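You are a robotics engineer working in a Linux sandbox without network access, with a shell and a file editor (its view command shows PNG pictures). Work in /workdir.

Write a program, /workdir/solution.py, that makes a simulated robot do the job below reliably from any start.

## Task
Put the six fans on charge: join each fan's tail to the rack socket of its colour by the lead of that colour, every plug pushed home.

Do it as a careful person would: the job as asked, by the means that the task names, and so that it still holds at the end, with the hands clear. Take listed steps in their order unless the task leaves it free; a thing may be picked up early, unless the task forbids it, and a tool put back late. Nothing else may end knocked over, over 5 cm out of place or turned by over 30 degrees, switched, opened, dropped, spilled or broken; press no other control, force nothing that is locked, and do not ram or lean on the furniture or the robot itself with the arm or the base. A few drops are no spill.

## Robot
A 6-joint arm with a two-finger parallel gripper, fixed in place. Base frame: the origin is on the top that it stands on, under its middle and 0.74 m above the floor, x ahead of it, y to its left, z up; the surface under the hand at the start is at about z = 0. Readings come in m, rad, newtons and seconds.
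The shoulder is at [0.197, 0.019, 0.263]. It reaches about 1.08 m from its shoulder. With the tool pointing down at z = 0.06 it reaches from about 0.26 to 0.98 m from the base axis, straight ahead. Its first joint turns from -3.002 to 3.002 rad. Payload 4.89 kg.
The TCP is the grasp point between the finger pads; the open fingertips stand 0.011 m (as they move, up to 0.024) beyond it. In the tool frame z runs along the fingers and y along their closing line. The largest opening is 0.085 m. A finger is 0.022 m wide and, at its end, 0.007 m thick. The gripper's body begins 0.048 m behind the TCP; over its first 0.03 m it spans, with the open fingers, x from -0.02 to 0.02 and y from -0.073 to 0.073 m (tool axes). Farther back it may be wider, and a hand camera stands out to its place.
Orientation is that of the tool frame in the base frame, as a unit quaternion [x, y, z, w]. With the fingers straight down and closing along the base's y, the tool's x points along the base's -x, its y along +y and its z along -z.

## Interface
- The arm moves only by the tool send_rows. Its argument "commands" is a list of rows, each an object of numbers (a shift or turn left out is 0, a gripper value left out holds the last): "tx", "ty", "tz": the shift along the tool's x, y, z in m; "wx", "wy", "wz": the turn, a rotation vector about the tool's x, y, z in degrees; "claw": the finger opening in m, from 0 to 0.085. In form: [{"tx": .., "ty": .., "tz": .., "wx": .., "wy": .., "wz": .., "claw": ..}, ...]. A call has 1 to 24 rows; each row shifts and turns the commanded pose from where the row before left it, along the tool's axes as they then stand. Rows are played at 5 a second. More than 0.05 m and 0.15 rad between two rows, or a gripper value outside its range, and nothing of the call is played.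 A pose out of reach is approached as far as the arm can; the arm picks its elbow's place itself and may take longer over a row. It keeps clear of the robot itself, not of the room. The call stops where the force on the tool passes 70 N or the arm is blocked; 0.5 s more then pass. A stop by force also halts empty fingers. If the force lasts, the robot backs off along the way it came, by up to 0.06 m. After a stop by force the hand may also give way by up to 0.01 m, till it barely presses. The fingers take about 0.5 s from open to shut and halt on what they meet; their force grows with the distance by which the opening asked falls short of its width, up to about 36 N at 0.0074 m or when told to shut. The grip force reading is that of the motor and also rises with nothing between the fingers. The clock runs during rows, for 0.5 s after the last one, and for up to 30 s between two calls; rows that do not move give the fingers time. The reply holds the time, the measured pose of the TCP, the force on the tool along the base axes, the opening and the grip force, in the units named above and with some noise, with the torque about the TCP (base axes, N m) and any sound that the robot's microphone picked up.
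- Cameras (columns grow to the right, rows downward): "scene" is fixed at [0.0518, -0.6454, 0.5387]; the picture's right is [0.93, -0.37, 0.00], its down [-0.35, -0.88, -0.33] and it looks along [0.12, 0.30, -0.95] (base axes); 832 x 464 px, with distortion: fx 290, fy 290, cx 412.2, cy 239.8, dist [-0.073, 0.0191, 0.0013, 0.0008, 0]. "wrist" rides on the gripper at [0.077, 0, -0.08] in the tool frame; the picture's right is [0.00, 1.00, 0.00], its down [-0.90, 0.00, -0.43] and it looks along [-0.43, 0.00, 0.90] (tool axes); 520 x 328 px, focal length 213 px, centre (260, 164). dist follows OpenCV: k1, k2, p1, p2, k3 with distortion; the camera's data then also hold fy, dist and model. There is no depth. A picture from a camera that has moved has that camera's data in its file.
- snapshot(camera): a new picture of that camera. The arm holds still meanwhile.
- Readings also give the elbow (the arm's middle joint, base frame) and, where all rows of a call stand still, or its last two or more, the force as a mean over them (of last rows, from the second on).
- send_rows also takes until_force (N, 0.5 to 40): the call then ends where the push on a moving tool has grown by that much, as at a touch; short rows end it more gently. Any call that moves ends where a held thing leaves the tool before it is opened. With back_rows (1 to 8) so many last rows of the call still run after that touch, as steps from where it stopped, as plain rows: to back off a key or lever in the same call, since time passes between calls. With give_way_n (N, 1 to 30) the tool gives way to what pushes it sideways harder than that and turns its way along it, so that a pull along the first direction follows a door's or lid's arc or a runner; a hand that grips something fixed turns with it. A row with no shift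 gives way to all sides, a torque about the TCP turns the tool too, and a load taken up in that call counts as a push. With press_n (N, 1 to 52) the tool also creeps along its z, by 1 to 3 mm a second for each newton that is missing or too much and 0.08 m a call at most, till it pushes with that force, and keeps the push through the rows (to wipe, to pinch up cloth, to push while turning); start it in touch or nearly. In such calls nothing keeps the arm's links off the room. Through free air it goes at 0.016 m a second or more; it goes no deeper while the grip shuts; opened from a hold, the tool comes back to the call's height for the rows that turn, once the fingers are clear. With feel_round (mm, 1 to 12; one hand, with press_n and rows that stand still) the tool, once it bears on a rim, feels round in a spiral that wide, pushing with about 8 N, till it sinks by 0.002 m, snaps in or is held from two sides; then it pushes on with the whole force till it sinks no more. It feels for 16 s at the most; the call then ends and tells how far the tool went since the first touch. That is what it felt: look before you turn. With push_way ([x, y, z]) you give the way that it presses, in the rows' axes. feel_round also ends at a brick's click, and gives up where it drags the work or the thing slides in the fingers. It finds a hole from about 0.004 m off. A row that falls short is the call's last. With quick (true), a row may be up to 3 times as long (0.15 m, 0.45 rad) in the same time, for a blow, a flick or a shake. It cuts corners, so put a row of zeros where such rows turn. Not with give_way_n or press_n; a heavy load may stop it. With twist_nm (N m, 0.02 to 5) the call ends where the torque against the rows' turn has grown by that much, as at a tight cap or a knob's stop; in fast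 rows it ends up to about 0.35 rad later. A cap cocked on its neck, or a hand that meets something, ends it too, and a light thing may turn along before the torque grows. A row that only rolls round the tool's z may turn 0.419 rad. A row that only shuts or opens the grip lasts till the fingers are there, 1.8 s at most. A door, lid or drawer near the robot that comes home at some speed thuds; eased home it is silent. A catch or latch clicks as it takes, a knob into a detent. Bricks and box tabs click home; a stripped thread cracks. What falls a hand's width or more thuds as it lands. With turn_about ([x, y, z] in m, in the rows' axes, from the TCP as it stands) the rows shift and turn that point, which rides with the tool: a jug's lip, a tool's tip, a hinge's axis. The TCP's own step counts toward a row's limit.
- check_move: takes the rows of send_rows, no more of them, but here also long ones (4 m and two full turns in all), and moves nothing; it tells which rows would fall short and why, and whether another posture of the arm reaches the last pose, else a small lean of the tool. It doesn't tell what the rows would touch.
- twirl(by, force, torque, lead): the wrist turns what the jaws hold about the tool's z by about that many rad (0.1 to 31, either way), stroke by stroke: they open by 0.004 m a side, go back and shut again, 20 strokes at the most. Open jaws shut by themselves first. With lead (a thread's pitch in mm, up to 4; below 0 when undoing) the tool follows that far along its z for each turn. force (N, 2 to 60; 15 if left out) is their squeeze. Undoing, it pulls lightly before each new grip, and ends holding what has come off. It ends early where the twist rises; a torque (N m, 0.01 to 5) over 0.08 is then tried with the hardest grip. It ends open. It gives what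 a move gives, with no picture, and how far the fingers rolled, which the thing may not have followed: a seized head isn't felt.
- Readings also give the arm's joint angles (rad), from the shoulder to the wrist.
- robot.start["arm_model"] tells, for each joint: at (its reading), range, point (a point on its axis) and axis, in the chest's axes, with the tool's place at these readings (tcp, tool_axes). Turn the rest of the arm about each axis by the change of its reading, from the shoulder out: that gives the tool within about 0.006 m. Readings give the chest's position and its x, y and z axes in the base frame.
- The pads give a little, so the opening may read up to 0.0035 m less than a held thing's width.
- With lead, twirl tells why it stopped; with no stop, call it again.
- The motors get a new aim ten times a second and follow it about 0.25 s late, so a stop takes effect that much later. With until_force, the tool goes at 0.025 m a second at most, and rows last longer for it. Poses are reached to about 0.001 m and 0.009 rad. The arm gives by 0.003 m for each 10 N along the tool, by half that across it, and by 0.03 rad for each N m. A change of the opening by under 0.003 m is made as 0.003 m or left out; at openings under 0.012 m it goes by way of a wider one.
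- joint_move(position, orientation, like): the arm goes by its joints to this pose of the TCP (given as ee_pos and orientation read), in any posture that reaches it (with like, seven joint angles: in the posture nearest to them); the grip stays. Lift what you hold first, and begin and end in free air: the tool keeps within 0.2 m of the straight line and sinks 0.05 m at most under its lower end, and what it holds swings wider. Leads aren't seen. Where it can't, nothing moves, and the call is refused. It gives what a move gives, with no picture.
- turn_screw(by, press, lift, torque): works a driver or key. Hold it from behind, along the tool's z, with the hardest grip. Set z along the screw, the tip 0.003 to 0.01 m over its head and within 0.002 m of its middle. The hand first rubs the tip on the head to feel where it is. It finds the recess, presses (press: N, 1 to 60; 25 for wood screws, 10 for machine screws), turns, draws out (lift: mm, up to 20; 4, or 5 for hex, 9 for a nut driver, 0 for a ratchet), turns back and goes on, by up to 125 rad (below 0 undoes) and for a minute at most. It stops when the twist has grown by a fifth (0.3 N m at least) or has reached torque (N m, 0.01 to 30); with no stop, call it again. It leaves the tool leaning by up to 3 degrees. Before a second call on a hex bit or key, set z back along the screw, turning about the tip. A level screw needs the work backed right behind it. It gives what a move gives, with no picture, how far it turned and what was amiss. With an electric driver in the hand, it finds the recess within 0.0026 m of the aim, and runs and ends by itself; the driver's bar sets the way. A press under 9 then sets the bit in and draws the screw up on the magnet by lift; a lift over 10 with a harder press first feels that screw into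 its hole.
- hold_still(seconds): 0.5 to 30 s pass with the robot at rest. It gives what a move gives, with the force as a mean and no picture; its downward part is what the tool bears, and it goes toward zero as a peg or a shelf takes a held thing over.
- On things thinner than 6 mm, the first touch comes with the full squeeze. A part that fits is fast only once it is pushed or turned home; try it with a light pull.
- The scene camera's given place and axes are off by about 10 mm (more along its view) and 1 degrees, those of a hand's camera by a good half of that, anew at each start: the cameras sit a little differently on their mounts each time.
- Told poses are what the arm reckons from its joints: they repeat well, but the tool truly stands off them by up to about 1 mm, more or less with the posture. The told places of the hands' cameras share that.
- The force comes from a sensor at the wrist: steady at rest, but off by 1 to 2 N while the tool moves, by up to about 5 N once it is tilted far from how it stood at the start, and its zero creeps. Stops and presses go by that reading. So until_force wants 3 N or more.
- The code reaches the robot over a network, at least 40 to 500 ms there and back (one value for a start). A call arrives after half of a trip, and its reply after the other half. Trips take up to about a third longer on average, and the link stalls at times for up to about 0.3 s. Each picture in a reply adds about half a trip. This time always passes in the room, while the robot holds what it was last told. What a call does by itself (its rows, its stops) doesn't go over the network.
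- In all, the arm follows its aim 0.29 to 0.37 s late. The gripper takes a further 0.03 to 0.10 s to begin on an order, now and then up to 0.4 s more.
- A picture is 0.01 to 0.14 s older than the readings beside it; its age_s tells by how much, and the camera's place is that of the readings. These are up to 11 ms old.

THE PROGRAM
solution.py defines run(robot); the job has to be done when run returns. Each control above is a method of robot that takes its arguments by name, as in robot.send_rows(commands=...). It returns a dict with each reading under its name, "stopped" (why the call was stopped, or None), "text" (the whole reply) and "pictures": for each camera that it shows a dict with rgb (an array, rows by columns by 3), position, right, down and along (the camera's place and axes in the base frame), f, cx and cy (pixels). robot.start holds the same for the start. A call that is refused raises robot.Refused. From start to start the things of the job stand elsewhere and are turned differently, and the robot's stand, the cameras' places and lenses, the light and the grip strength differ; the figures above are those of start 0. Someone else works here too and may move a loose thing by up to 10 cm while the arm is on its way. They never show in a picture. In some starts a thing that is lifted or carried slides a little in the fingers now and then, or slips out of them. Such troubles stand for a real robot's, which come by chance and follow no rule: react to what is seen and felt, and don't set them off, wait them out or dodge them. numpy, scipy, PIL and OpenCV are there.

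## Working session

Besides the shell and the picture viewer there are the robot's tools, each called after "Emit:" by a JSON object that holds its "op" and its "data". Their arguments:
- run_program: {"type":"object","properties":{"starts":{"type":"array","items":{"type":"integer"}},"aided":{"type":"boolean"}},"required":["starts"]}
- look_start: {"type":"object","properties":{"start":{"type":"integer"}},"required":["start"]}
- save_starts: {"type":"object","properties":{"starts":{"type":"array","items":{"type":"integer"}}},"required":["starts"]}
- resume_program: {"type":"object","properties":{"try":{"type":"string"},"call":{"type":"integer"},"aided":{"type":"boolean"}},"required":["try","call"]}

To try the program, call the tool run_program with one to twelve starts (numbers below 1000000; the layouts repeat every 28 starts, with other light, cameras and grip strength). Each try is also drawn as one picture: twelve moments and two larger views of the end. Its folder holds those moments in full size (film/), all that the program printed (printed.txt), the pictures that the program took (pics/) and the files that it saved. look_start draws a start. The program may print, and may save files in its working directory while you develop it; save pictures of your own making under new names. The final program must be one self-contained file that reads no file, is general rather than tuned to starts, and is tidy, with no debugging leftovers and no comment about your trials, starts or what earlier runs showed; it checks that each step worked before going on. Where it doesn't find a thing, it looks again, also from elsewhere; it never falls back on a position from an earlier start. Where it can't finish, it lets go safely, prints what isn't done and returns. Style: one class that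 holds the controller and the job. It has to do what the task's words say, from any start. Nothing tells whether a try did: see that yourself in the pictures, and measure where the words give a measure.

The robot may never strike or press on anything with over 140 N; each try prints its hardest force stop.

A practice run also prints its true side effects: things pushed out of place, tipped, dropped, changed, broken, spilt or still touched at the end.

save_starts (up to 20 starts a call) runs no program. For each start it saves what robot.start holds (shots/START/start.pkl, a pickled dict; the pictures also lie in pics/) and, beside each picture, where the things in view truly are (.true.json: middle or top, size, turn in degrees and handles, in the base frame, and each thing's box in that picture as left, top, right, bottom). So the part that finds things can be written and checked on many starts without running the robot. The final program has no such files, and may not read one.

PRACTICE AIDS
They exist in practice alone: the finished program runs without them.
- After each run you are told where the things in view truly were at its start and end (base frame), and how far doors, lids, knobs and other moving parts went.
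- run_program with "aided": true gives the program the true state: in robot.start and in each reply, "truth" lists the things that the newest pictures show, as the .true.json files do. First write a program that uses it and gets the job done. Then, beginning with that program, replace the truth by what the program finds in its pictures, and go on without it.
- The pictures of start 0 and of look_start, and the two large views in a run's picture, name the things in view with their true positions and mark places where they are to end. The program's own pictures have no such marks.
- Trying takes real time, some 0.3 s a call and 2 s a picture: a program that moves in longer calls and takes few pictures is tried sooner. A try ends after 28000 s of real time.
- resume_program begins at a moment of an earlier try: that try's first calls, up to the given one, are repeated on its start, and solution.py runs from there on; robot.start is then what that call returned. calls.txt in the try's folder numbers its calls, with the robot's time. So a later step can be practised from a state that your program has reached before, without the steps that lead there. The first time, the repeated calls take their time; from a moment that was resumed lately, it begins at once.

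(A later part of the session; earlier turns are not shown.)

```bash
cd /workdir && ls && wc -l src/*.py && cat src/a_head.py src/b_motion.py
```

```text
dev
pics
runs
shots
solution.py
src
start0
  107 src/a_head.py
  228 src/b_motion.py
  160 src/c_rack.py
  196 src/d_sight.py
  205 src/e_hands.py
  278 src/f_job.py
    4 src/z_run.py
 1178 total
"""Puts six fans on charge: each lead's large plug goes into the rack socket of its
colour and its small plug into the tail of the fan of that colour.

Lengths are in m and angles in rad. The rack frame has its origin on the table under
the middle of the row of sockets, x into the rack's face, y to the left and z up.
"""
from collections import Counter
from types import SimpleNamespace

import cv2
import numpy as np
from scipy.ndimage import gaussian_filter1d
from scipy.optimize import least_squares
from scipy.spatial.transform import Rotation

COLOURS = ("white", "pink", "green", "blue", "yellow", "purple")
UP = np.array([0.0, 0.0, 1.0])

# The rack, in its own frame: a socket and a fan's port for each colour, left to right.
HOLES = {(colour, kind): np.array([0.0, 0.275 - 0.110 * i + aside, height])
         for i, colour in enumerate(COLOURS)
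         for kind, aside, height in (("large", 0.0, 0.026), ("small", 0.053, 0.060))}
FAN_TOP = 0.074

# The plugs: half the body's length, width and thickness, and the metal tip's length.
BODY = {"large": np.array([0.0145, 0.0090, 0.0045]), "small": np.array([0.0125, 0.0065, 0.0040])}
TIP = {"large": 0.010, "small": 0.007}
OTHER_END = {"large": "small", "small": "large"}
ROUNDING = 0.0015
# Where to try a plug that meets its hole's rim: (left, up) from the hole's middle.
OFFSETS = np.array([(0, 0), (0, 2), (0, -2), (2, 0), (-2, 0), (0, 4), (0, -4)]) * 0.001
# What a plug looks like from above: zones (back, front, inner, outer) and their weights.
PLUG_PATTERN = ((-0.012, 0.012, 0.0, 0.0045, 1.0), (-0.030, -0.016, 0.0, 0.0015, 0.35),
                (-0.028, -0.018, 0.005, 0.010, -0.2), (-0.010, 0.010, 0.012, 0.015, -0.2),
                (0.017, 0.031, 0.0, 0.005, -0.15))
CORNERS = np.array([(x, y, z) for x in (-1, 1) for y in (-1, 1) for z in (-1, 1)], float)

# How each colour's tint, log(red / green) + i log(blue / green), differs from the table's.
TINTS = {"white": 0.19 - 0.12j, "pink": 0.45 - 0.04j, "green": -0.23 - 0.38j,
         "blue": -0.18 + 0.15j, "yellow": 0.21 - 0.68j, "purple": 0.40 + 0.25j}
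TABLE, OTHER, UNSEEN = 6, 7, 8      # labels besides the colours' numbers

# The map of the table in front of the rack.
CELL = 0.001
MAP = np.stack([*np.meshgrid(np.arange(-0.48, 0.0, CELL), np.arange(-0.56, 0.56, CELL),
                             indexing="ij"), np.full((480, 1120), 0.004)], -1)

# The arm and its hand.
FIRST_JOINT = np.array([0.06, 0.0, 0.263])
WRIST_BEHIND, WRIST_ASIDE, WRIST_LINK = 0.242, 0.133, 0.100
UPPER_ARM, FOREARM = 0.425, 0.392
SPAN = (0.160, 0.807)      # from the shoulder to the first wrist joint
FOREARM_DIP = 0.45         # the least that the forearm must slope while the wrist is folded
ROLL_RANGE = 3.02          # of the last joint, either way
CAMERA, CAMERA_TILT = np.array([0.077, 0.0, -0.080]), 0.4452
FINGERTIP = 0.0233         # beyond the TCP, when nearly shut
FINGER_WIDTH = 0.022
GRIP_BACK = 0.005          # the fingers take a plug this far behind its body's middle
LEVEL_GRIP = np.diag([-1.0, 1.0, -1.0])    # a held plug's axes in the tool frame
CLEAR = 0.118              # TCP height at which the fingers pass over everything


def turn(vector):
    return Rotation.from_rotvec(vector).as_matrix()


def wrap(angle):
    return (angle + np.pi) % (2 * np.pi) - np.pi


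def heading(yaw):
    return np.array([np.cos(yaw), np.sin(yaw), 0.0])


def tool_axes(yaw, lean=0.0):
    """Fingers down, camera looking towards yaw; lean tips the fingers that way."""
    left = heading(yaw + np.pi / 2)
    along = heading(yaw) * np.sin(lean) - UP * np.cos(lean)
    return np.column_stack([np.cross(left, along), left, along])


def yaw_of(axes):
    return np.arctan2(-axes[0, 1], axes[1, 1])


class Trouble(Exception):
    """A step that did not work."""


class FanCharger:
    """The controller and the job."""

    def __init__(self, robot):
        self.robot = robot
        self.reading = robot.start
        self.aim, self.aim_axes = self.measured()
        self.mount = np.zeros(6)
        self.origin, self.yaw = np.zeros(3), 0.0
        self.holes = {key: place.copy() for key, place in HOLES.items()}
        self.table_tint = -0.19 + 0.15j
        self.home = set()              # (colour, kind) of the plugs that are pushed home
        self.setbacks = Counter()      # failed steps, by (colour, kind)
        self.held = None               # the plug in the fingers, with its pose in the tool frame
        self.shaken = False            # whether a plug that was home may have come out
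        self.ways = {}                 # by colour: the plug to begin with, and the posture for it
        self.chart, self.loose, self.covered = None, {}, set()

    # ------------------------------------------------------------------ motion

    def measured(self):
        return (np.array(self.reading["ee_pos"], float),
                Rotation.from_quat(self.reading["orientation"]).as_matrix())

    def to_base(self, point):
        return self.origin + np.asarray(point, float) @ turn(UP * self.yaw).T

    def to_rack(self, point):
        return (np.asarray(point, float) - self.origin) @ turn(UP * self.yaw)

    def pose(self, point, yaw=0.0, lean=0.0):
        """A pose of the tool in the base frame, from its place in the rack frame."""
        return self.to_base(point), tool_axes(self.yaw + yaw, lean)

    @property
    def folded(self):
        """Whether the wrist is folded back under the forearm, as it must be near the foot."""
        return self.reading["joint angles"][5] < 0

    def within_reach(self, position, axes, folded=None, berth=0.0):
        """The position, moved towards or away from the arm's foot until it is in reach.

        berth: how much farther than needed the hand keeps from the foot while it is high up.
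        """
        wrist = position - WRIST_BEHIND * axes[:, 2] - FIRST_JOINT
        if self.folded if folded is None else folded:
            elbow = wrist[2] + FOREARM * np.sin(FOREARM_DIP)
            far = np.hypot(np.sqrt(max(UPPER_ARM ** 2 - elbow ** 2, 0.0)) + FOREARM * np.cos(FOREARM_DIP)
                           - WRIST_LINK, WRIST_ASIDE)
            near = np.interp(position[2], (0.10, 0.15), (0.188, 0.235))
        else:
            near, far = (np.hypot(np.sqrt(max(span ** 2 - wrist[2] ** 2, 0.11 ** 2)) + WRIST_LINK,
                                  WRIST_ASIDE) for span in SPAN)
        near += berth * np.clip((position[2] - CLEAR - 0.01) / 0.05, 0.0, 1.0)
        radius = np.hypot(*wrist[:2])
        outward = np.array([wrist[0], wrist[1], 0.0]) / radius
        return position + outward * (np.clip(radius, near, far) - radius)

    def roll_joint(self, position, axes, folded=None):
        """The last joint's angle at a pose with the fingers roughly down."""
        wrist = position - WRIST_BEHIND * axes[:, 2] - FIRST_JOINT
        aside = np.arcsin(min(1.0, WRIST_ASIDE / np.hypot(*wrist[:2])))
        return wrap(np.arctan2(wrist[1], wrist[0]) - aside - yaw_of(axes)
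                    + np.pi * (self.folded if folded is None else folded))

    def can_take(self, pose, folded, margin=0.0):
        """Whether the arm, in this posture, can take the pose and roll on by the margin."""
        return (np.linalg.norm(self.within_reach(*pose, folded) - pose[0]) < 1e-4
                and abs(self.roll_joint(*pose, folded)) < ROLL_RANGE - margin)

    def stretched(self, pose, pivot):
        """The pose, tipped outwards about a point of the tool if it is a little too far."""
        position, axes = pose
        outward = np.r_[(position - FIRST_JOINT)[:2], 0.0]
        outward /= np.linalg.norm(outward)
        excess = (position - self.within_reach(position, axes, False)) @ outward
        tipped = turn(np.cross(outward, UP) * np.clip(excess / WRIST_BEHIND, 0.0, 0.16)) @ axes
        return position + (axes - tipped) @ pivot, tipped

    def rows_to(self, poses):
        """One row for each pose, starting from the present aim."""
        rows, position, axes = [], self.aim, self.aim_axes
        for next_position, next_axes in poses:
            shift = axes.T @ (next_position - position)
            twist = np.degrees(Rotation.from_matrix(axes.T @ next_axes).as_rotvec())
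            rows.append(dict(zip(("tx", "ty", "tz", "wx", "wy", "wz"),
                                 map(float, np.r_[shift, twist]))))
            position, axes = next_position, next_axes
        return rows

    def path(self, goals, step=0.04, exact=False, berth=0.0):
        """Short steps through the goals, turning the way round that the wrist allows."""
        poses, (position, axes) = [], (self.aim, self.aim_axes)
        for goal, goal_axes in goals:
            if not exact:
                goal = self.within_reach(goal, goal_axes, berth=berth)
            swing = wrap(yaw_of(goal_axes) - yaw_of(axes))
            rolled = self.roll_joint(goal, goal_axes) - self.roll_joint(position, axes)
            if abs(rolled) > 1.0 and abs(rolled + swing) > np.pi:
                swing -= 2 * np.pi * np.sign(swing)
            tilt = Rotation.from_matrix(axes.T @ turn(-UP * swing) @ goal_axes).as_rotvec()
            count = int(np.ceil(max(np.linalg.norm(goal - position) / step, 1,
                                    (abs(swing) + np.linalg.norm(tilt)) / min(0.14, 4 * step + 0.03))))
            for part in np.arange(1, count + 1) / count:
                between = position + part * (goal - position)
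                between_axes = turn(UP * swing * part) @ axes @ turn(tilt * part)
                if not exact:
                    between = self.within_reach(between, between_axes, berth=berth)
                poses.append((between, between_axes))
            position, axes = poses[-1]
        evened, last = [], self.aim
        for position, axes in poses:
            count = int(np.linalg.norm(position - last) / 0.049) + 1
            evened += [(last + (position - last) * (i + 1) / count, axes) for i in range(count)]
            last = position
        return evened

    def passable(self, poses):
        """Whether the arm can go through the poses without meeting its own stand."""
        some = poses[::-(len(poses) // 24 + 1)][::-1]
        return not self.robot.check_move(commands=self.rows_to(some)).get("would fall short")

    def move(self, *goals, claw=None, step=0.04, rest=0, exact=False, **options):
        """Moves through the goals; tells whether the tool got there unhindered."""
        poses = self.path(goals, step, exact)
        if not exact and any(position[2] > CLEAR + 0.02 for position, _ in poses):
            wider = (self.path(goals, step, exact, berth) for berth in (0.0, 0.05, 0.10, 0.15, 0.20))
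            poses = next(filter(self.passable, wider), poses)
        poses += [poses[-1] if poses else (self.aim, self.aim_axes)] * rest
        for first in range(0, len(poses), 24):
            batch = poses[first:first + 24]
            rows = self.rows_to(batch)
            if claw is not None:
                rows[0]["claw"] = float(claw)
            self.reading = self.robot.send_rows(commands=rows, **options)
            if not self.follow(batch):
                return False
        return True

    def follow(self, poses):
        """Keeps the aim in step with the robot's after a call; False if it ended early."""
        position, axes = self.measured()
        start, (self.aim, self.aim_axes) = self.aim, poses[-1]
        self.shaken |= self.heard("pop")

        def lag():
            return position - self.aim, Rotation.from_matrix(self.aim_axes.T @ axes).as_rotvec()

        off, twist = lag()
        if self.reading["stopped"]:
            way = self.aim - start
            straight = np.linalg.norm(twist) < 0.06 and np.linalg.norm(way) > 1e-4
            along = start + way * ((position - start) @ way) / (way @ way) if straight else position
            if straight and np.linalg.norm(along - position) < 0.004:
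                self.aim = along
            else:
                self.aim, self.aim_axes = position, axes
            return False
        if np.linalg.norm(self.reading["contact_force"]) > 4.0:
            return True
        if np.linalg.norm(off) > 0.002 or np.linalg.norm(twist) > 0.02:
            self.reading = self.robot.hold_still(seconds=0.7)
            position, axes = self.measured()
            off, twist = lag()
        trust = 1.0 if np.linalg.norm(off) > 0.002 or np.linalg.norm(twist) > 0.02 else 0.3
        self.aim, self.aim_axes = self.aim + trust * off, self.aim_axes @ turn(trust * twist)
        return np.linalg.norm(off) < 0.008 and np.linalg.norm(twist) < 0.05

    def heard(self, sound):
        return sound in str(self.reading.get("heard", ""))

    def grip(self, opening):
        self.move(claw=opening, rest=2)
        return self.reading["finger_gap"]

    def fold(self, folded):
        """Folds the wrist back or out again, in free air over the table."""
        for radius, x in ((0.41, -0.12), (0.41, 0.0), (0.44, -0.06), (0.37, -0.06), (0.41, -0.22)):
            if folded == self.folded:
                return
            way = (self.to_base((x, 0.0, 0.0)) - FIRST_JOINT) * (1, 1, 0)
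            place = FIRST_JOINT * (1, 1, 0) + radius * way / np.linalg.norm(way) + 0.22 * UP
            roll = np.copysign(np.pi / 2, self.roll_joint(self.aim, self.aim_axes))
            axes = tool_axes(self.roll_joint(place, tool_axes(0.0)) - roll)
            self.travel((place, axes))
            like = np.array(self.reading["joint angles"], float)
            like[4:] = like[4] + (-np.pi if folded else np.pi), -like[5], -roll
            try:
                self.reading = self.robot.joint_move(position=place.tolist(), like=like.tolist(),
                                                     orientation=Rotation.from_matrix(axes).as_quat().tolist())
            except self.robot.Refused:
                continue
            self.aim, self.aim_axes = self.measured()
        if folded != self.folded:
            raise Trouble("the wrist did not fold")

    def travel(self, goal, **options):
        """Goes to a pose in free air, rising first and sinking last."""
        height = max(CLEAR, min(self.aim[2], goal[0][2]))
        goals = [goal]
        if goal[0][2] < height - 0.002:
            goals.insert(0, (np.r_[goal[0][:2], height], goal[1]))
        if self.aim[2] < height - 0.002:
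            goals.insert(0, (np.r_[self.aim[:2], height], self.aim_axes))
        return self.move(*goals, **options)

    # ----------------------------------------------------------------- cameras

    def as_view(self, picture, on_hand):
        return SimpleNamespace(
            rgb=picture["rgb"], position=np.array(picture["position"], float),
            axes=np.column_stack([picture["right"], picture["down"], picture["along"]]),
            focal=np.array([picture["f"], picture.get("fy", picture["f"])]),
            centre=np.array([picture["cx"], picture["cy"]]) - 0.5,
            dist=picture.get("dist"), on_hand=on_hand, gap=self.reading["finger_gap"], seen=None)

    def look(self, camera="wrist"):
        return self.as_view(self.robot.snapshot(camera=camera)["pictures"][camera],
                            camera == "wrist")

    def eye(self, view):
        """A view's true place and axes, with the hand camera's mounting error taken out."""
        if not view.on_hand:
            return view.position, view.axes
        return view.position + view.axes @ self.mount[:3], view.axes @ turn(self.mount[3:])

    def project(self, view, points):
        """Pixels of points given in the base frame; far outside for those out of view."""
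        position, axes = self.eye(view)
        local = (points - position) @ axes
        flat = local[..., :2] / np.maximum(local[..., 2:], 1e-3)
        if view.dist is not None:
            k1, k2, p1, p2, k3 = view.dist
            x, y = flat[..., 0], flat[..., 1]
            r2 = np.minimum(x * x + y * y, 3.5)
            radial = 1 + r2 * (k1 + r2 * (k2 + r2 * k3))
            flat = np.stack([x * radial + 2 * p1 * x * y + p2 * (r2 + 2 * x * x),
                             y * radial + 2 * p2 * x * y + p1 * (r2 + 2 * y * y)], -1)
        return np.where(local[..., 2:] > 0.01, flat * view.focal + view.centre, -1e4)

    def sample(self, view, image, points, outside=0, mode=cv2.INTER_LINEAR):
        """An image of this view, read off at a grid of points in the base frame."""
        pixels = np.clip(self.project(view, points), -1e4, 1e4).astype(np.float32)
        return cv2.remap(image, pixels[..., 0], pixels[..., 1], mode,
                         borderMode=cv2.BORDER_CONSTANT, borderValue=outside)
```

```bash
cd /workdir && cat src/e_hands.py
```

```text
    # ---------------------------------------------------------- handling a plug

    def grasp_pose(self, plug):
        """The pose with the fingertips on the table on both sides of a lying plug."""
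        position, axes = self.pose(np.r_[plug.place[:2], FINGERTIP] - GRIP_BACK * heading(plug.yaw), plug.yaw)
        roll = self.roll_joint(position, axes)
        spare = roll - np.clip(roll, 0.03 - ROLL_RANGE, ROLL_RANGE - 0.03)
        return self.stretched((position, turn(UP * spare) @ axes), UP * FINGERTIP)

    def carrying(self, kind, place, yaw=0.0):
        """The tool's pose that brings the middle of a plug in the fingers, level, to a place."""
        held = self.held.place if self.held else np.array([-GRIP_BACK, 0.0, FINGERTIP - BODY[kind][2]])
        axes = tool_axes(self.yaw + yaw)
        return self.stretched((self.to_base(place) - axes @ held, axes), held)

    def seat(self, colour, kind):
        """Where the middle of a plug's body is when the plug is home."""
        return self.holes[colour, kind] - (BODY[kind][0], 0, 0)

    def look_closely(self, plug):
        """Finds a lying plug again from straight above."""
        for _ in range(3):
            above = self.pose(np.r_[plug.place[:2], CLEAR] + 0.06 * heading(plug.yaw), plug.yaw)
            if abs(self.roll_joint(*above)) > ROLL_RANGE - 0.1:
                above = self.pose(np.r_[plug.place[:2], CLEAR] + (0.06, 0, 0))
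            self.travel(above, claw=2 * BODY[plug.kind][1] + 0.012, rest=1)
            kinds = [kind for kind in BODY if (plug.colour, kind) not in self.home]
            found = self.find_plugs(self.look(), plug.colour, kinds).get(plug.kind)
            if found is None:
                break
            if np.linalg.norm(found.place - plug.place) < 0.025:
                return found
            plug = found
        raise Trouble(f"the {plug.kind} {plug.colour} plug is not where it was expected")

    def hemmed_in(self, plug):
        """Whether a lying plug is too near the rack, or a plug in it, to be taken."""
        (x, y), (cosine, sine) = plug.place[:2], heading(plug.yaw)[:2]
        hand = max(0.045 * abs(sine) + 0.012 * abs(cosine), -0.095 * cosine)
        return x + hand > 0 or any(np.hypot(max(-0.04 - x, 0), y - self.holes[key][1]) < 0.03 for key in self.home)

    def take_hold(self, colour, kind, place):
        """Shuts the fingers on the plug whose middle is at this place, and checks the grip."""
        gap = self.grip(0.0)
        square = abs(gap - 2 * BODY[kind][1]) < 0.0016
        if not square and abs(gap - 2 * BODY[kind][2]) > 0.002:
            raise Trouble(f"the fingers did not shut on the {kind} {colour} plug")
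        position, axes = self.measured()
        self.held = SimpleNamespace(colour=colour, kind=kind, gap=gap, square=square, ends=None,
                                    place=(self.to_base(place) - position) @ axes * (1, 0, 1))
        if square:
            self.held.ends = self.body_ends(self.look(), self.held)

    def pick(self, plug):
        """Takes a lying plug by the sides of its body."""
        position, axes = self.grasp_pose(plug)
        if self.hemmed_in(plug) or not self.can_take((position, axes), self.folded):
            raise Trouble(f"the {plug.kind} {plug.colour} plug is out of reach")
        if not self.travel((position + 0.016 * UP, axes)):
            raise Trouble("the hand did not get to the plug")
        self.move((position - 0.002 * UP, axes), step=0.003, until_force=5, exact=True)
        touch = self.measured()[0]
        if touch[2] > position[2] + 0.0055:
            raise Trouble("a finger came down on something")
        self.move((np.r_[position[:2], touch[2] + 0.0004], axes), exact=True)
        self.take_hold(plug.colour, plug.kind, np.r_[plug.place[:2], BODY[plug.kind][2]])

    def pull_out(self, colour, kind):
        """Takes a plug out of its hole again."""
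        seat = self.seat(colour, kind)
        if not self.travel(self.carrying(kind, seat), claw=2 * BODY[kind][1] + 0.012, rest=1):
            raise Trouble("the hand did not get to the plug")
        self.shaken = True
        self.take_hold(colour, kind, seat)
        if not self.move(self.carrying(kind, seat - (TIP[kind] + 0.014, 0, 0)),
                         step=0.002, until_force=38, exact=True):
            self.let_go()
            raise Trouble(f"the {kind} {colour} plug would not come out")
        self.home.discard((colour, kind))
        self.shaken = False
        self.carry(self.carrying(kind, seat - (0.045, 0, 0)), step=0.01, exact=True)

    def carry(self, *goals, **options):
        """Moves the held plug, and checks that it is still there."""
        done = self.move(*goals, **options)
        if self.reading["finger_gap"] < self.held.gap - 0.003:
            raise Trouble(f"the {self.held.kind} {self.held.colour} plug slipped out of the fingers")
        if not done:
            raise Trouble("the hand was held up on its way")

    def landing(self, kind, place, yaw, folded, wider=0.0):
        """The tool's way down to a place on which a hanging lead comes to lie as an open U."""
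        aside = (1 if kind == "large" else -1) * (0.045 + wider) * heading(yaw + np.pi / 2)
        over = place[:2] + (0.055 * heading(yaw) + aside)[:2]
        return [self.pose(point, yaw) for point in (np.r_[over, 0.255 if folded else 0.30], np.r_[over, 0.24],
                                                    np.r_[place[:2], 0.16] + 0.005 * heading(yaw), place)]

    def can_land(self, kind, place, yaw, folded):
        """Whether the arm can follow that way; only near enough where that opens the U more."""
        poses = self.landing(kind, place, yaw, folded)
        opening = poses[0][0] - poses[2][0]
        for position, axes in poses:
            short = self.within_reach(position, axes, folded) - position
            if (np.linalg.norm(short) > (0.05 if short @ opening > -0.0006 else 0.01)
                    or abs(self.roll_joint(position, axes, folded)) > ROLL_RANGE - 0.3):
                return False
        level = [(np.r_[position[:2], CLEAR], axes) for position, axes in ((self.aim, self.aim_axes), poses[-1])]
        return folded != self.folded or self.passable(self.path(level + poses[::-1]))

    def land_lead(self, place, yaw, wider=0.0):
        """Lifts the held lead clear, and lowers it with the tool at this place."""
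        hang, *down = self.landing(self.held.kind, place, yaw, self.folded, wider)
        start, start_yaw = self.to_rack(self.aim), yaw_of(self.aim_axes) - self.yaw
        end = self.to_rack(hang[0])
        self.carry(self.pose(np.r_[start[:2], max(start[2], 0.08)], start_yaw), step=0.02)
        self.carry(self.pose((min(start[0], -0.09), start[1], end[2]), start_yaw),
                   self.pose((min(-0.09, (start[0] + end[0]) / 2), (start[1] + end[1]) / 2, end[2]), start_yaw),
                   step=0.03)
        self.carry(hang, step=0.03, rest=5)
        self.carry(*down, step=0.02)

    def set_down(self):
        """Lowers the held plug on to the table, so that it lies flat, lets go and rises."""
        place, axes = self.to_rack(self.aim), self.aim_axes
        place[0] = min(place[0], -0.06)
        tilted, height = axes, 0.0
        if not self.held.square:
            side = 1 if self.setbacks[self.held.colour, self.held.kind] % 2 else -1
            tilted, height = axes @ turn((0.7 * side, 0, 0)), 0.006
        for _ in range(5):
            low = self.to_base(np.r_[place[:2], height]) - FINGERTIP * tilted[:, 2]
            goals = [(self.to_base(place), axes), (low + 0.02 * UP, tilted), (low - 0.001 * UP, tilted)]
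            if self.passable(self.path(goals, exact=True)):
                break
            place[1] -= np.copysign(0.015, place[1])
        self.move(*goals[:2], step=0.02)
        self.move(goals[2], step=0.003, until_force=4, exact=True)
        self.let_go()

    def let_go(self):
        self.grip(min(0.085, self.reading["finger_gap"] + 0.011))
        self.held = None
        self.move((np.r_[self.aim[:2], max(self.aim[2], CLEAR)], self.aim_axes), step=0.025)

    def has_slid(self):
        """Whether the plug sits otherwise in the fingers than when it was taken."""
        ends = self.body_ends(self.look(), self.held)
        if ends is None or self.held.ends is None:
            return True
        back, front = ends - self.held.ends
        return abs(back + front) > 2.4 or abs(back - front) > 3.2

    def plug_in(self, offsets):
        """Pushes the held plug into its hole, trying these (left, up) offsets; False if blocked."""
        colour, kind = self.held.colour, self.held.kind
        seat = self.seat(colour, kind)

        def at(depth, offset=(0.0, 0.0)):
            return self.carrying(kind, seat + (depth - TIP[kind], *offset))

        for offset in offsets:
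            self.carry(at(-0.005, offset), step=0.015, rest=1, exact=True)
            self.move(at(TIP[kind] + 0.014, offset), step=0.0016, until_force=22, exact=True)
            depth = (self.measured()[0] - at(0.0)[0]) @ heading(self.yaw)
            if self.heard("snap") or depth > 0.003:
                break
            self.carry(at(-0.005, offset), step=0.005, exact=True)
        else:
            self.carry(at(-0.04), step=0.015, exact=True)
            return False
        home = self.heard("snap")
        self.move(at(TIP[kind] + 0.014, offset), step=0.0016, until_force=30, exact=True)
        home |= self.heard("snap")
        self.let_go()
        if not (home or self.press_home(colour, kind)):
            raise Trouble(f"the {kind} {colour} plug did not go home")
        self.home.add((colour, kind))
        return True

    def press_home(self, colour, kind):
        """Pushes a plug that is in its hole by its shoulders; tells whether it is home."""
        seat = self.seat(colour, kind)

        def at(shift):
            return self.carrying(kind, seat + (shift + GRIP_BACK - BODY[kind][0] - FINGER_WIDTH / 2, 0, -0.001))

        def beyond():
            return (self.measured()[0] - at(0.0)[0]) @ heading(self.yaw)

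        if not self.travel(at(-TIP[kind] - 0.002), claw=0.028):
            raise Trouble("the hand did not get behind the plug")
        self.grip(0.008)
        self.move(at(0.016), step=0.0016, until_force=40, exact=True)
        snapped, depth = self.heard("snap"), beyond()
        if not snapped and depth < -0.0005:
            self.move(at(0.018), step=0.0016, exact=True)
            snapped = self.heard("snap")
            self.move(at(-0.004), step=0.004, exact=True)
            self.move(at(0.008), step=0.001, until_force=6, exact=True)
            depth = beyond()
        self.move(at(min(depth, 0.0) - 0.003), step=0.004, exact=True)
        self.grip(0.017)
        self.let_go()
        return snapped or -0.0015 < depth < 0.004
```

```bash
cd /workdir && cat src/f_job.py src/z_run.py dev/t_dev.py
```

```text
    # ------------------------------------------------------------------ the job

    def survey(self):
        """Maps the table, finds the loose plugs and tells which leads lie under others."""
        self.fold(False)
        views = []
        back, aside = ((-0.04, 0.19), (-0.10, 0.24), (-0.01, 0.15))[sum(self.setbacks.values()) % 3]
        for y in sorted((-aside, aside), key=lambda y: abs(y - self.to_rack(self.aim)[1])):
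            self.travel(self.pose((back, y, 0.26), 0.0, -0.5), claw=0.0, rest=1)
            views.append(self.look())
        middles = [self.hand_at(view)[0][1] for view in views]
        charts = [self.sample(view, self.paint(view).labels, self.to_base(MAP), UNSEEN, cv2.INTER_NEAREST)
                  for view in views]
        nearer = np.abs(MAP[..., 1] - middles[0]) < np.abs(MAP[..., 1] - middles[1])
        self.chart = np.where((charts[1] == UNSEEN) | nearer & (charts[0] != UNSEEN), *charts)
        self.loose, self.covered = {}, set()
        for number, colour in enumerate(COLOURS):
            own = self.chart == number
            kinds = [kind for kind in BODY if (colour, kind) not in self.home]
            if not kinds or not own.any():
                continue
            middle = np.median(MAP[own][:, 1])
            best, other = (views[i] for i in np.argsort(np.abs(middle - np.array(middles))))
            plugs = self.find_plugs(best, colour, kinds)
            if len(plugs) < len(kinds):
                plugs = {**self.find_plugs(other, colour, kinds), **plugs}
            self.loose.update({(colour, kind): plug for kind, plug in plugs.items()})
            if self.lies_under(best, colour):
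                self.covered.add(colour)

    def lies_under(self, view, colour):
        """Whether another lead cuts this one's picture in pieces."""
        labels = self.paint(view).labels

        def pieces(number, least):
            mask = cv2.morphologyEx((labels == number).astype(np.uint8), cv2.MORPH_CLOSE, np.ones((2, 2)))
            count, parts, stats, _ = cv2.connectedComponentsWithStats(mask)
            return [parts == part for part in range(1, count) if stats[part, cv2.CC_STAT_AREA] >= least]

        own = COLOURS.index(colour)
        cuts = sum(cv2.dilate(piece.astype(np.uint8), np.ones((9, 9))) for piece in pieces(own, 25)) >= 2
        return any(np.any(cuts & piece) for other in range(TABLE) if other != own for piece in pieces(other, 90))

    def zone(self, place, yaw, along, across):
        """The chart's labels in a rectangle, given by its limits from a place and heading."""
        grid = np.stack(np.meshgrid(np.arange(*along, 0.002), np.arange(*across, 0.002)), -1)
        spots = place[:2] + grid @ turn(UP * yaw)[:2, :2].T
        rows, columns = np.moveaxis(np.round((spots - MAP[0, 0, :2]) / CELL).astype(int), -1, 0)
        inside = (rows >= 0) & (rows < MAP.shape[0]) & (columns >= 0) & (columns < MAP.shape[1])
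        return np.where(inside, self.chart[rows * inside, columns * inside], UNSEEN)

    def plugged(self, colour):
        """The kinds of this lead's plugs that are home."""
        return [kind for kind in BODY if (colour, kind) in self.home]

    def in_lane(self, colour):
        """The other unplugged leads that lie where this one will come down."""
        labels = self.zone(self.holes[colour, "large"], 0.0, (-0.19, -0.005), (-0.018, 0.082))
        return {other for number, other in enumerate(COLOURS)
                if other != colour and not self.plugged(other) and (labels == number).sum() > 12}

    def awkwardness(self, plug):
        """About 0 for a plug that is easy to take, and 1 or more for a hard one."""
        width = BODY[plug.kind][1]
        beside = np.hstack([self.zone(plug.place, plug.yaw, (-0.017, 0.007), across)
                            for across in ((width + 0.005, width + 0.015), (-width - 0.015, -width - 0.005))])
        pose = self.grasp_pose(plug)
        return (min(1.0, 8 * np.mean(beside < TABLE)) + 1.2 * (plug.colour in self.covered)
                + 0.7 * self.setbacks[plug.colour, plug.kind] + 1.0 * (plug.cost > 0.4)
                + 10.0 * (self.hemmed_in(plug) or self.posture_for(pose) is None))

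    def free_place(self, plug):
        """The roomiest place and heading at which to lay a lead aside."""
        taken = (self.chart != TABLE) & (self.chart != COLOURS.index(plug.colour))
        taken = cv2.morphologyEx(taken.astype(np.uint8), cv2.MORPH_OPEN, np.ones((2, 2))) > 0
        for colour in COLOURS:
            if colour != plug.colour and (colour, "small") not in self.home:
                aside = MAP[..., 1] - self.holes[colour, "large"][1]
                taken |= (MAP[..., 0] > -0.19) & (aside > -0.018) & (aside < 0.082)
        taken[[0, -1]] = taken[:, [0, -1]] = True
        room = cv2.distanceTransform((~taken).astype(np.uint8), cv2.DIST_L2, 3) * CELL
        room -= cv2.distanceTransform(taken.astype(np.uint8), cv2.DIST_L2, 3) * CELL
        side = 1 if plug.kind == "large" else -1
        lead = np.array([(0.02, 0), (-0.03, 0), (-0.08, 0), (-0.115, 0.025), (-0.08, 0.055),
                         (-0.03, 0.055), (0.01, 0.055), (-0.04, 0.025)]) * (1, side)
        choices = []
        for yaw in np.radians((0, 45, -45, 90, -90)):
            spots = MAP[150:400:10, 100:-100:10].reshape(-1, 3)
            cells = np.round((spots[:, None, :2] + lead @ turn(UP * yaw)[:2, :2].T - MAP[0, 0, :2]) / CELL)
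            cells = np.clip(cells.astype(int), 0, np.array(room.shape) - 1)
            clear = np.minimum(room[cells[..., 0], cells[..., 1]], 0.025)
            worth = (clear.mean(1) + clear.min(1) - 0.003 * abs(yaw)
                     - 0.01 * np.linalg.norm(spots - plug.place, axis=1))
            choices += [(value, spot, yaw) for value, spot in zip(worth, spots)]
        barred = []
        for _, spot, yaw in sorted(choices, key=lambda choice: -choice[0]):
            low = self.pose(np.r_[spot[:2], FINGERTIP], yaw)
            if (any(np.linalg.norm(spot - other) < 0.025 for other in barred)
                    or not self.can_take(low, self.ways[plug.colour][1], 0.4)):
                continue
            if self.can_land(plug.kind, np.r_[spot[:2], FINGERTIP], yaw, self.folded):
                return spot, yaw
            barred.append(spot)
        raise Trouble("there is no room to lay a lead aside")

    def posture_for(self, *poses):
        """False or True: the wrist out or folded, whichever takes all the poses; or None."""
        return next((folded for folded in (self.folded, not self.folded)
                     if all(self.can_take(pose, folded) for pose in poses)), None)

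    def approach(self, colour, kind):
        """The tool's poses with a plug in front of its hole, and with the plug home."""
        seat = self.seat(colour, kind)
        return [self.carrying(kind, seat - (back, 0, 0)) for back in (0.045 if kind == "large" else 0.06, 0.0)]

    def way_in(self, colour):
        """The plug to begin a lead with, and whether the wrist must be folded for it."""
        for kind, folded in (("large", False), ("large", True), ("small", True), ("small", False)):
            ahead, home = self.approach(colour, kind)
            if (self.can_take(ahead, folded) and self.can_take(home, folded)
                    and self.can_land(kind, self.to_rack(ahead[0]), 0.0, folded)):
                return kind, folded
        return "large", bool(self.posture_for(*self.approach(colour, "large")))

    def lay_aside(self, plug):
        """Moves a whole lead to a free part of the table."""
        self.fold(not self.can_take(self.grasp_pose(plug), False))
        plug = self.look_closely(plug)
        place, yaw = self.free_place(plug)
        self.pick(plug)
        self.land_lead(np.r_[place[:2], 0.045], yaw)
        self.set_down()

    def connect(self, plug):
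        """Takes a plug from the table and pushes it home."""
        poses = [self.grasp_pose(plug), *self.approach(plug.colour, plug.kind)]
        if self.plugged(plug.colour):
            self.fold(bool(self.posture_for(*poses)))
            plug = self.look_closely(plug)
            folded = self.posture_for(self.grasp_pose(plug), *poses[1:])
            self.fold(self.folded if folded is None else folded)
        else:
            folded = self.ways[plug.colour][1] or not self.can_take(poses[0], False)
            if not all(self.can_take(pose, folded) for pose in poses) or not self.can_land(
                    plug.kind, self.to_rack(poses[1][0]), 0.0, folded) and folded != self.ways[plug.colour][1]:
                return self.lay_aside(plug)
            self.fold(folded)
            plug = self.look_closely(plug)
        self.pick(plug)
        self.bring_home()

    def redo(self, plug):
        """Pulls a lead's one plugged end out and lays the lead afresh, to free its other end."""
        self.fold(self.ways[plug.colour][1] or not self.can_take(self.approach(plug.colour, plug.kind)[0], False))
        self.pull_out(plug.colour, plug.kind)
        self.setbacks[plug.colour, plug.kind] += 1
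        self.setbacks[plug.colour, OTHER_END[plug.kind]] = 0
        self.bring_home(wider=0.03 * (self.setbacks[plug.colour, plug.kind] % 2))

    def bring_home(self, wider=0.0):
        """Plugs the held plug in, and takes it afresh if it has slid or meets the rim."""
        colour, kind = self.held.colour, self.held.kind
        if not self.plugged(colour):
            self.land_lead(self.to_rack(self.approach(colour, kind)[0][0]), 0.0, wider)
        for offsets in (OFFSETS[:1], OFFSETS[:3], OFFSETS):
            position, axes = self.approach(colour, kind)[0]
            self.carry((np.r_[self.aim[:2], position[2]], self.aim_axes), (position, axes), step=0.02, rest=1)
            last = len(offsets) == len(OFFSETS)
            if self.held.square and (last or not self.has_slid()) and self.plug_in(offsets):
                return
            if last:
                raise Trouble(f"the {kind} {colour} plug did not enter its hole")
            self.set_down()
            self.pick(self.look_closely(self.expected(colour, kind, self.to_rack(self.aim))))

    @staticmethod
    def expected(colour, kind, place):
        """A plug that is not seen yet, but should lie near this place."""
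        return SimpleNamespace(colour=colour, kind=kind, place=np.r_[place[:2], BODY[kind][2]], yaw=0.0, cost=0.0)

    def loose_end(self, colour):
        """Where the other plug of a lead that has one end home should lie."""
        kind = OTHER_END[self.plugged(colour)[0]]
        return self.expected(colour, kind, self.holes[colour, kind] - (0.075, 0, 0))

    def next_step(self):
        """The best thing to do next: (method, plug)."""
        half_done = [colour for colour in COLOURS if len(self.plugged(colour)) == 1]
        for plug in map(self.loose_end, half_done):
            if not self.setbacks[plug.colour, plug.kind]:
                return self.connect, plug
        self.survey()
        steps = []
        for colour in half_done:
            guess, kind = self.loose_end(colour), self.plugged(colour)[0]
            steps.append((self.awkwardness(self.loose.get((colour, guess.kind), guess)) - 1.0,
                          self.connect, self.loose.get((colour, guess.kind), guess)))
            steps.append((0.9 + 0.7 * self.setbacks[colour, kind], self.redo,
                          self.expected(colour, kind, self.seat(colour, kind))))
        for (colour, kind), plug in self.loose.items():
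            if self.plugged(colour):
                continue
            effort = self.awkwardness(plug)
            if kind == self.ways[colour][0]:
                steps.append((effort + 3.0 * bool(self.in_lane(colour)), self.connect, plug))
            waiting = [len(self.in_lane(other)) for other in COLOURS
                       if not self.plugged(other) and colour in self.in_lane(other)]
            steps.append((effort + 0.6 + 0.3 * min(waiting, default=5) + 0.2 * (kind == "small"),
                          self.lay_aside, plug))
        if not steps:
            raise Trouble("no loose plug is in sight")
        return min(steps, key=lambda step: step[0])[1:]

    def inspect(self):
        """Looks at all the plugs from above, and feels those that do not look home."""
        self.fold(False)
        doubtful = []
        for pair in (COLOURS[:2], COLOURS[2:4], COLOURS[4:]):
            keys = [(colour, kind) for colour in pair for kind in self.plugged(colour)]
            if not keys:
                continue
            middle = np.mean([self.holes[key][1] for key in keys])
            self.travel(self.pose((0.07, middle, 0.125)), claw=0.085, rest=1)
            view = self.look()
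            for colour, kind in keys:
                seat = self.seat(colour, kind)
                plug = self.fit_plug(view, colour, kind, seat, np.eye(3), (0.004, 0.0005, 0.0005, 0.01, 0.01, 0.01))
                if plug is None or plug.shown < 0.4 or seat[0] - plug.place[0] > 0.0015:
                    doubtful.append((colour, kind))
        for key in doubtful:
            self.fold(bool(self.posture_for(*self.approach(*key))))
            if not self.press_home(*key):
                self.home.discard(key)
        self.shaken = False

    def recover(self):
        """Puts down whatever is held and gets the hand clear."""
        if self.held is not None and self.reading["finger_gap"] > 0.002:
            self.set_down()
        else:
            self.let_go()

    def work(self):
        """Does the whole job; tells whether all the plugs were seen or felt to be home."""
        self.find_rack()
        self.measure_rack()
        self.ways = {colour: self.way_in(colour) for colour in COLOURS}
        for _ in range(60):
            plug = None
            try:
                if len(self.home) < len(HOLES) and not self.shaken:
                    step, plug = self.next_step()
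                    step(plug)
                    continue
                self.inspect()
                if len(self.home) == len(HOLES):
                    return True
            except Trouble as trouble:
                print(f"Setback: {trouble}.")
                self.setbacks[(plug.colour, plug.kind) if plug else None] += 1
                self.shaken |= plug is not None and self.setbacks[plug.colour, plug.kind] == 2
                self.recover()
        return False

    def run(self):
        try:
            checked = self.work()
            self.travel(self.pose((-0.10, 0.0, 0.22)))
        except (Trouble, self.robot.Refused) as trouble:
            print(f"Stopped: {trouble}.")
            checked = False
            self.recover()
        missing = [f"{kind} {colour}" for colour, kind in HOLES if (colour, kind) not in self.home]
        if missing:
            print("Not done. These plugs are not home:", ", ".join(missing))
        else:
            print("All six fans are on charge." if checked else "All plugs went home; the last check is not done.")


def run(robot):
    FanCharger(robot).run()


import pickle,time,traceback,sys
def mm(v): return np.round(np.array(v)*1e3,1).tolist()
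class Dev(FanCharger):
    def say(self,*a):
        open('dev.txt','a').write(' '.join(['%4.0f'%self.reading['time_s'],*map(str,a)])+'\n')
    def look(self,camera='wrist'):
        r=self.robot.snapshot(camera=camera)
        v=self.as_view(r['pictures'][camera],camera=='wrist'); v.truth=r.get('truth'); v.n=len(self.log); v.time=self.reading['time_s']
        self.log.append(SimpleNamespace(**{**vars(v),'held':self.held and SimpleNamespace(**vars(self.held)),'home':set(self.home)})); self.last=v; return v
    def true(self,c,k):
        for x in self.last.truth or []:
            if x['name']==f'{k} {c} plug': return 'TRUE',mm(self.to_rack(x['centre'])),round(np.degrees(wrap(np.radians(x['yaw']+90)-self.yaw))),x['tilt']
        return ()
    def passable(self,poses):
        ok=super().passable(poses)
        if not ok: self.say('  impassable to',mm(self.to_rack(poses[-1][0])))
        return ok
    def follow(self,poses):
        r=self.reading; p=self.measured()[0]
        ok=super().follow(poses)
        if (not ok and 'changed by as much' not in str(r['stopped'])) or self.reading is not r:
            self.say('  LAG' if ok else '  SHORT',mm(self.to_rack(poses[-1][0])),mm(self.to_rack(p)),mm(self.to_rack(self.aim)),str(r['stopped'])[:90],r['joint angles'] if not ok else '')
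        F=np.round(np.array(r['contact_force'])@turn(UP*self.yaw),1).tolist()
        if self.trace and (r['stopped'] or np.linalg.norm(F)>3): self.say('   push',mm(self.to_rack(p)),'F',F,'gap',r['finger_gap'],str(r['stopped'])[:17],r.get('heard') or '')
        elif r.get('heard') or np.linalg.norm(F)>6: self.say('  heard',r.get('heard'),F,mm(self.to_rack(p)))
        return ok
    def measure_rack(self):
        super().measure_rack(); self.say('rack',self.origin.round(4),np.degrees(self.yaw).round(2),'mount',mm(self.mount[:3]),np.degrees(self.mount[3:]).round(2))
    def way_in(self,c):
        w=super().way_in(c)
        if w!=('large',False): self.say('WAY',c,w)
        return w
    def fold(self,f):
        if f!=self.folded: self.say('fold',f)
        super().fold(f)
    def next_step(self):
        if sum(self.setbacks.values())>9: raise KeyError('too many setbacks')
        s,p=super().next_step(); self.say('STEP v%d'%self.last.n,s.__name__,p.kind,p.colour,'awk %.2f'%self.awkwardness(p),'covered',self.covered or '','loose',len(self.loose),'home',len(self.home)); return s,p
    def look_closely(self,plug):
        p=super().look_closely(plug); self.say(' seen v%d'%self.last.n,mm(p.place),round(np.degrees(p.yaw)),'edge' if p.on_edge else 'flat','roll %d'%np.degrees(np.arcsin(p.axes[2,1])),'cost %.2f'%p.cost,*self.true(p.colour,p.kind)); return p
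    def grip(self,o):
        z=self.to_rack(self.measured()[0])[2]; g=super().grip(o)
        if o==0: self.say(' grip z',mm(z),'gap',g,self.reading['grasp_force'])
        return g
    def body_ends(self,v,p):
        e=super().body_ends(v,p)
        if p.ends is not None or e is None: self.say(' ends v%d'%v.n,None if e is None else (e-p.ends).round(1),*self.true(p.colour,p.kind))
        return e
    def free_place(self,plug):
        p,y=super().free_place(plug); self.say(' aside to',mm(p),round(np.degrees(y))); return p,y
    def plug_in(self,o):
        self.trace=True
        try:
            ok=super().plug_in(o)
            if not ok: self.say(' BLOCKED')
            return ok
        finally: self.trace=False
    def press_home(self,c,k):
        self.trace=True; self.say(' PRESS',c,k)
        try:
            ok=super().press_home(c,k); self.say(' pressed',ok); return ok
        finally: self.trace=False
    def inspect(self):
        self.insp=True
        try: super().inspect()
        finally: self.insp=False
    def fit_plug(self,v,c,k,*a):
        p=super().fit_plug(v,c,k,*a)
        if self.insp: self.say(' insp v%d'%v.n,c,k,p and (mm(p.place-self.seat(c,k)),round(float(p.shown),2),round(float(p.misfit),2)),*self.true(c,k))
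        return p
    def recover(self):
        self.say('SETBACK',sys.exc_info()[1]); super().recover()
def finish(d,t):
    print('home',len(d.home),'pictures',len(d.log),'sim %.0f real %.0f'%(d.reading['time_s'],time.time()-t),'cpu %.0f'%time.process_time())
    for v in d.log: v.rgb=cv2.imencode('.png',v.rgb)[1]
    pickle.dump(dict(views=d.log,mount=d.mount,origin=d.origin,yaw=d.yaw,holes=d.holes),open('log.pkl','wb'))
_print=print
def print(*a):
    if not str(a[0]).startswith('Setback'): _print(*a)
def make(robot,cls=None):
    d=(cls or Dev)(robot); d.log=[]; d.trace=d.insp=False; return d
def run(robot):
    d=make(robot); t=time.time()
    try: d.run()
    except Exception: d.say(traceback.format_exc()); print(traceback.format_exc()[-600:])
    finish(d,t)
```

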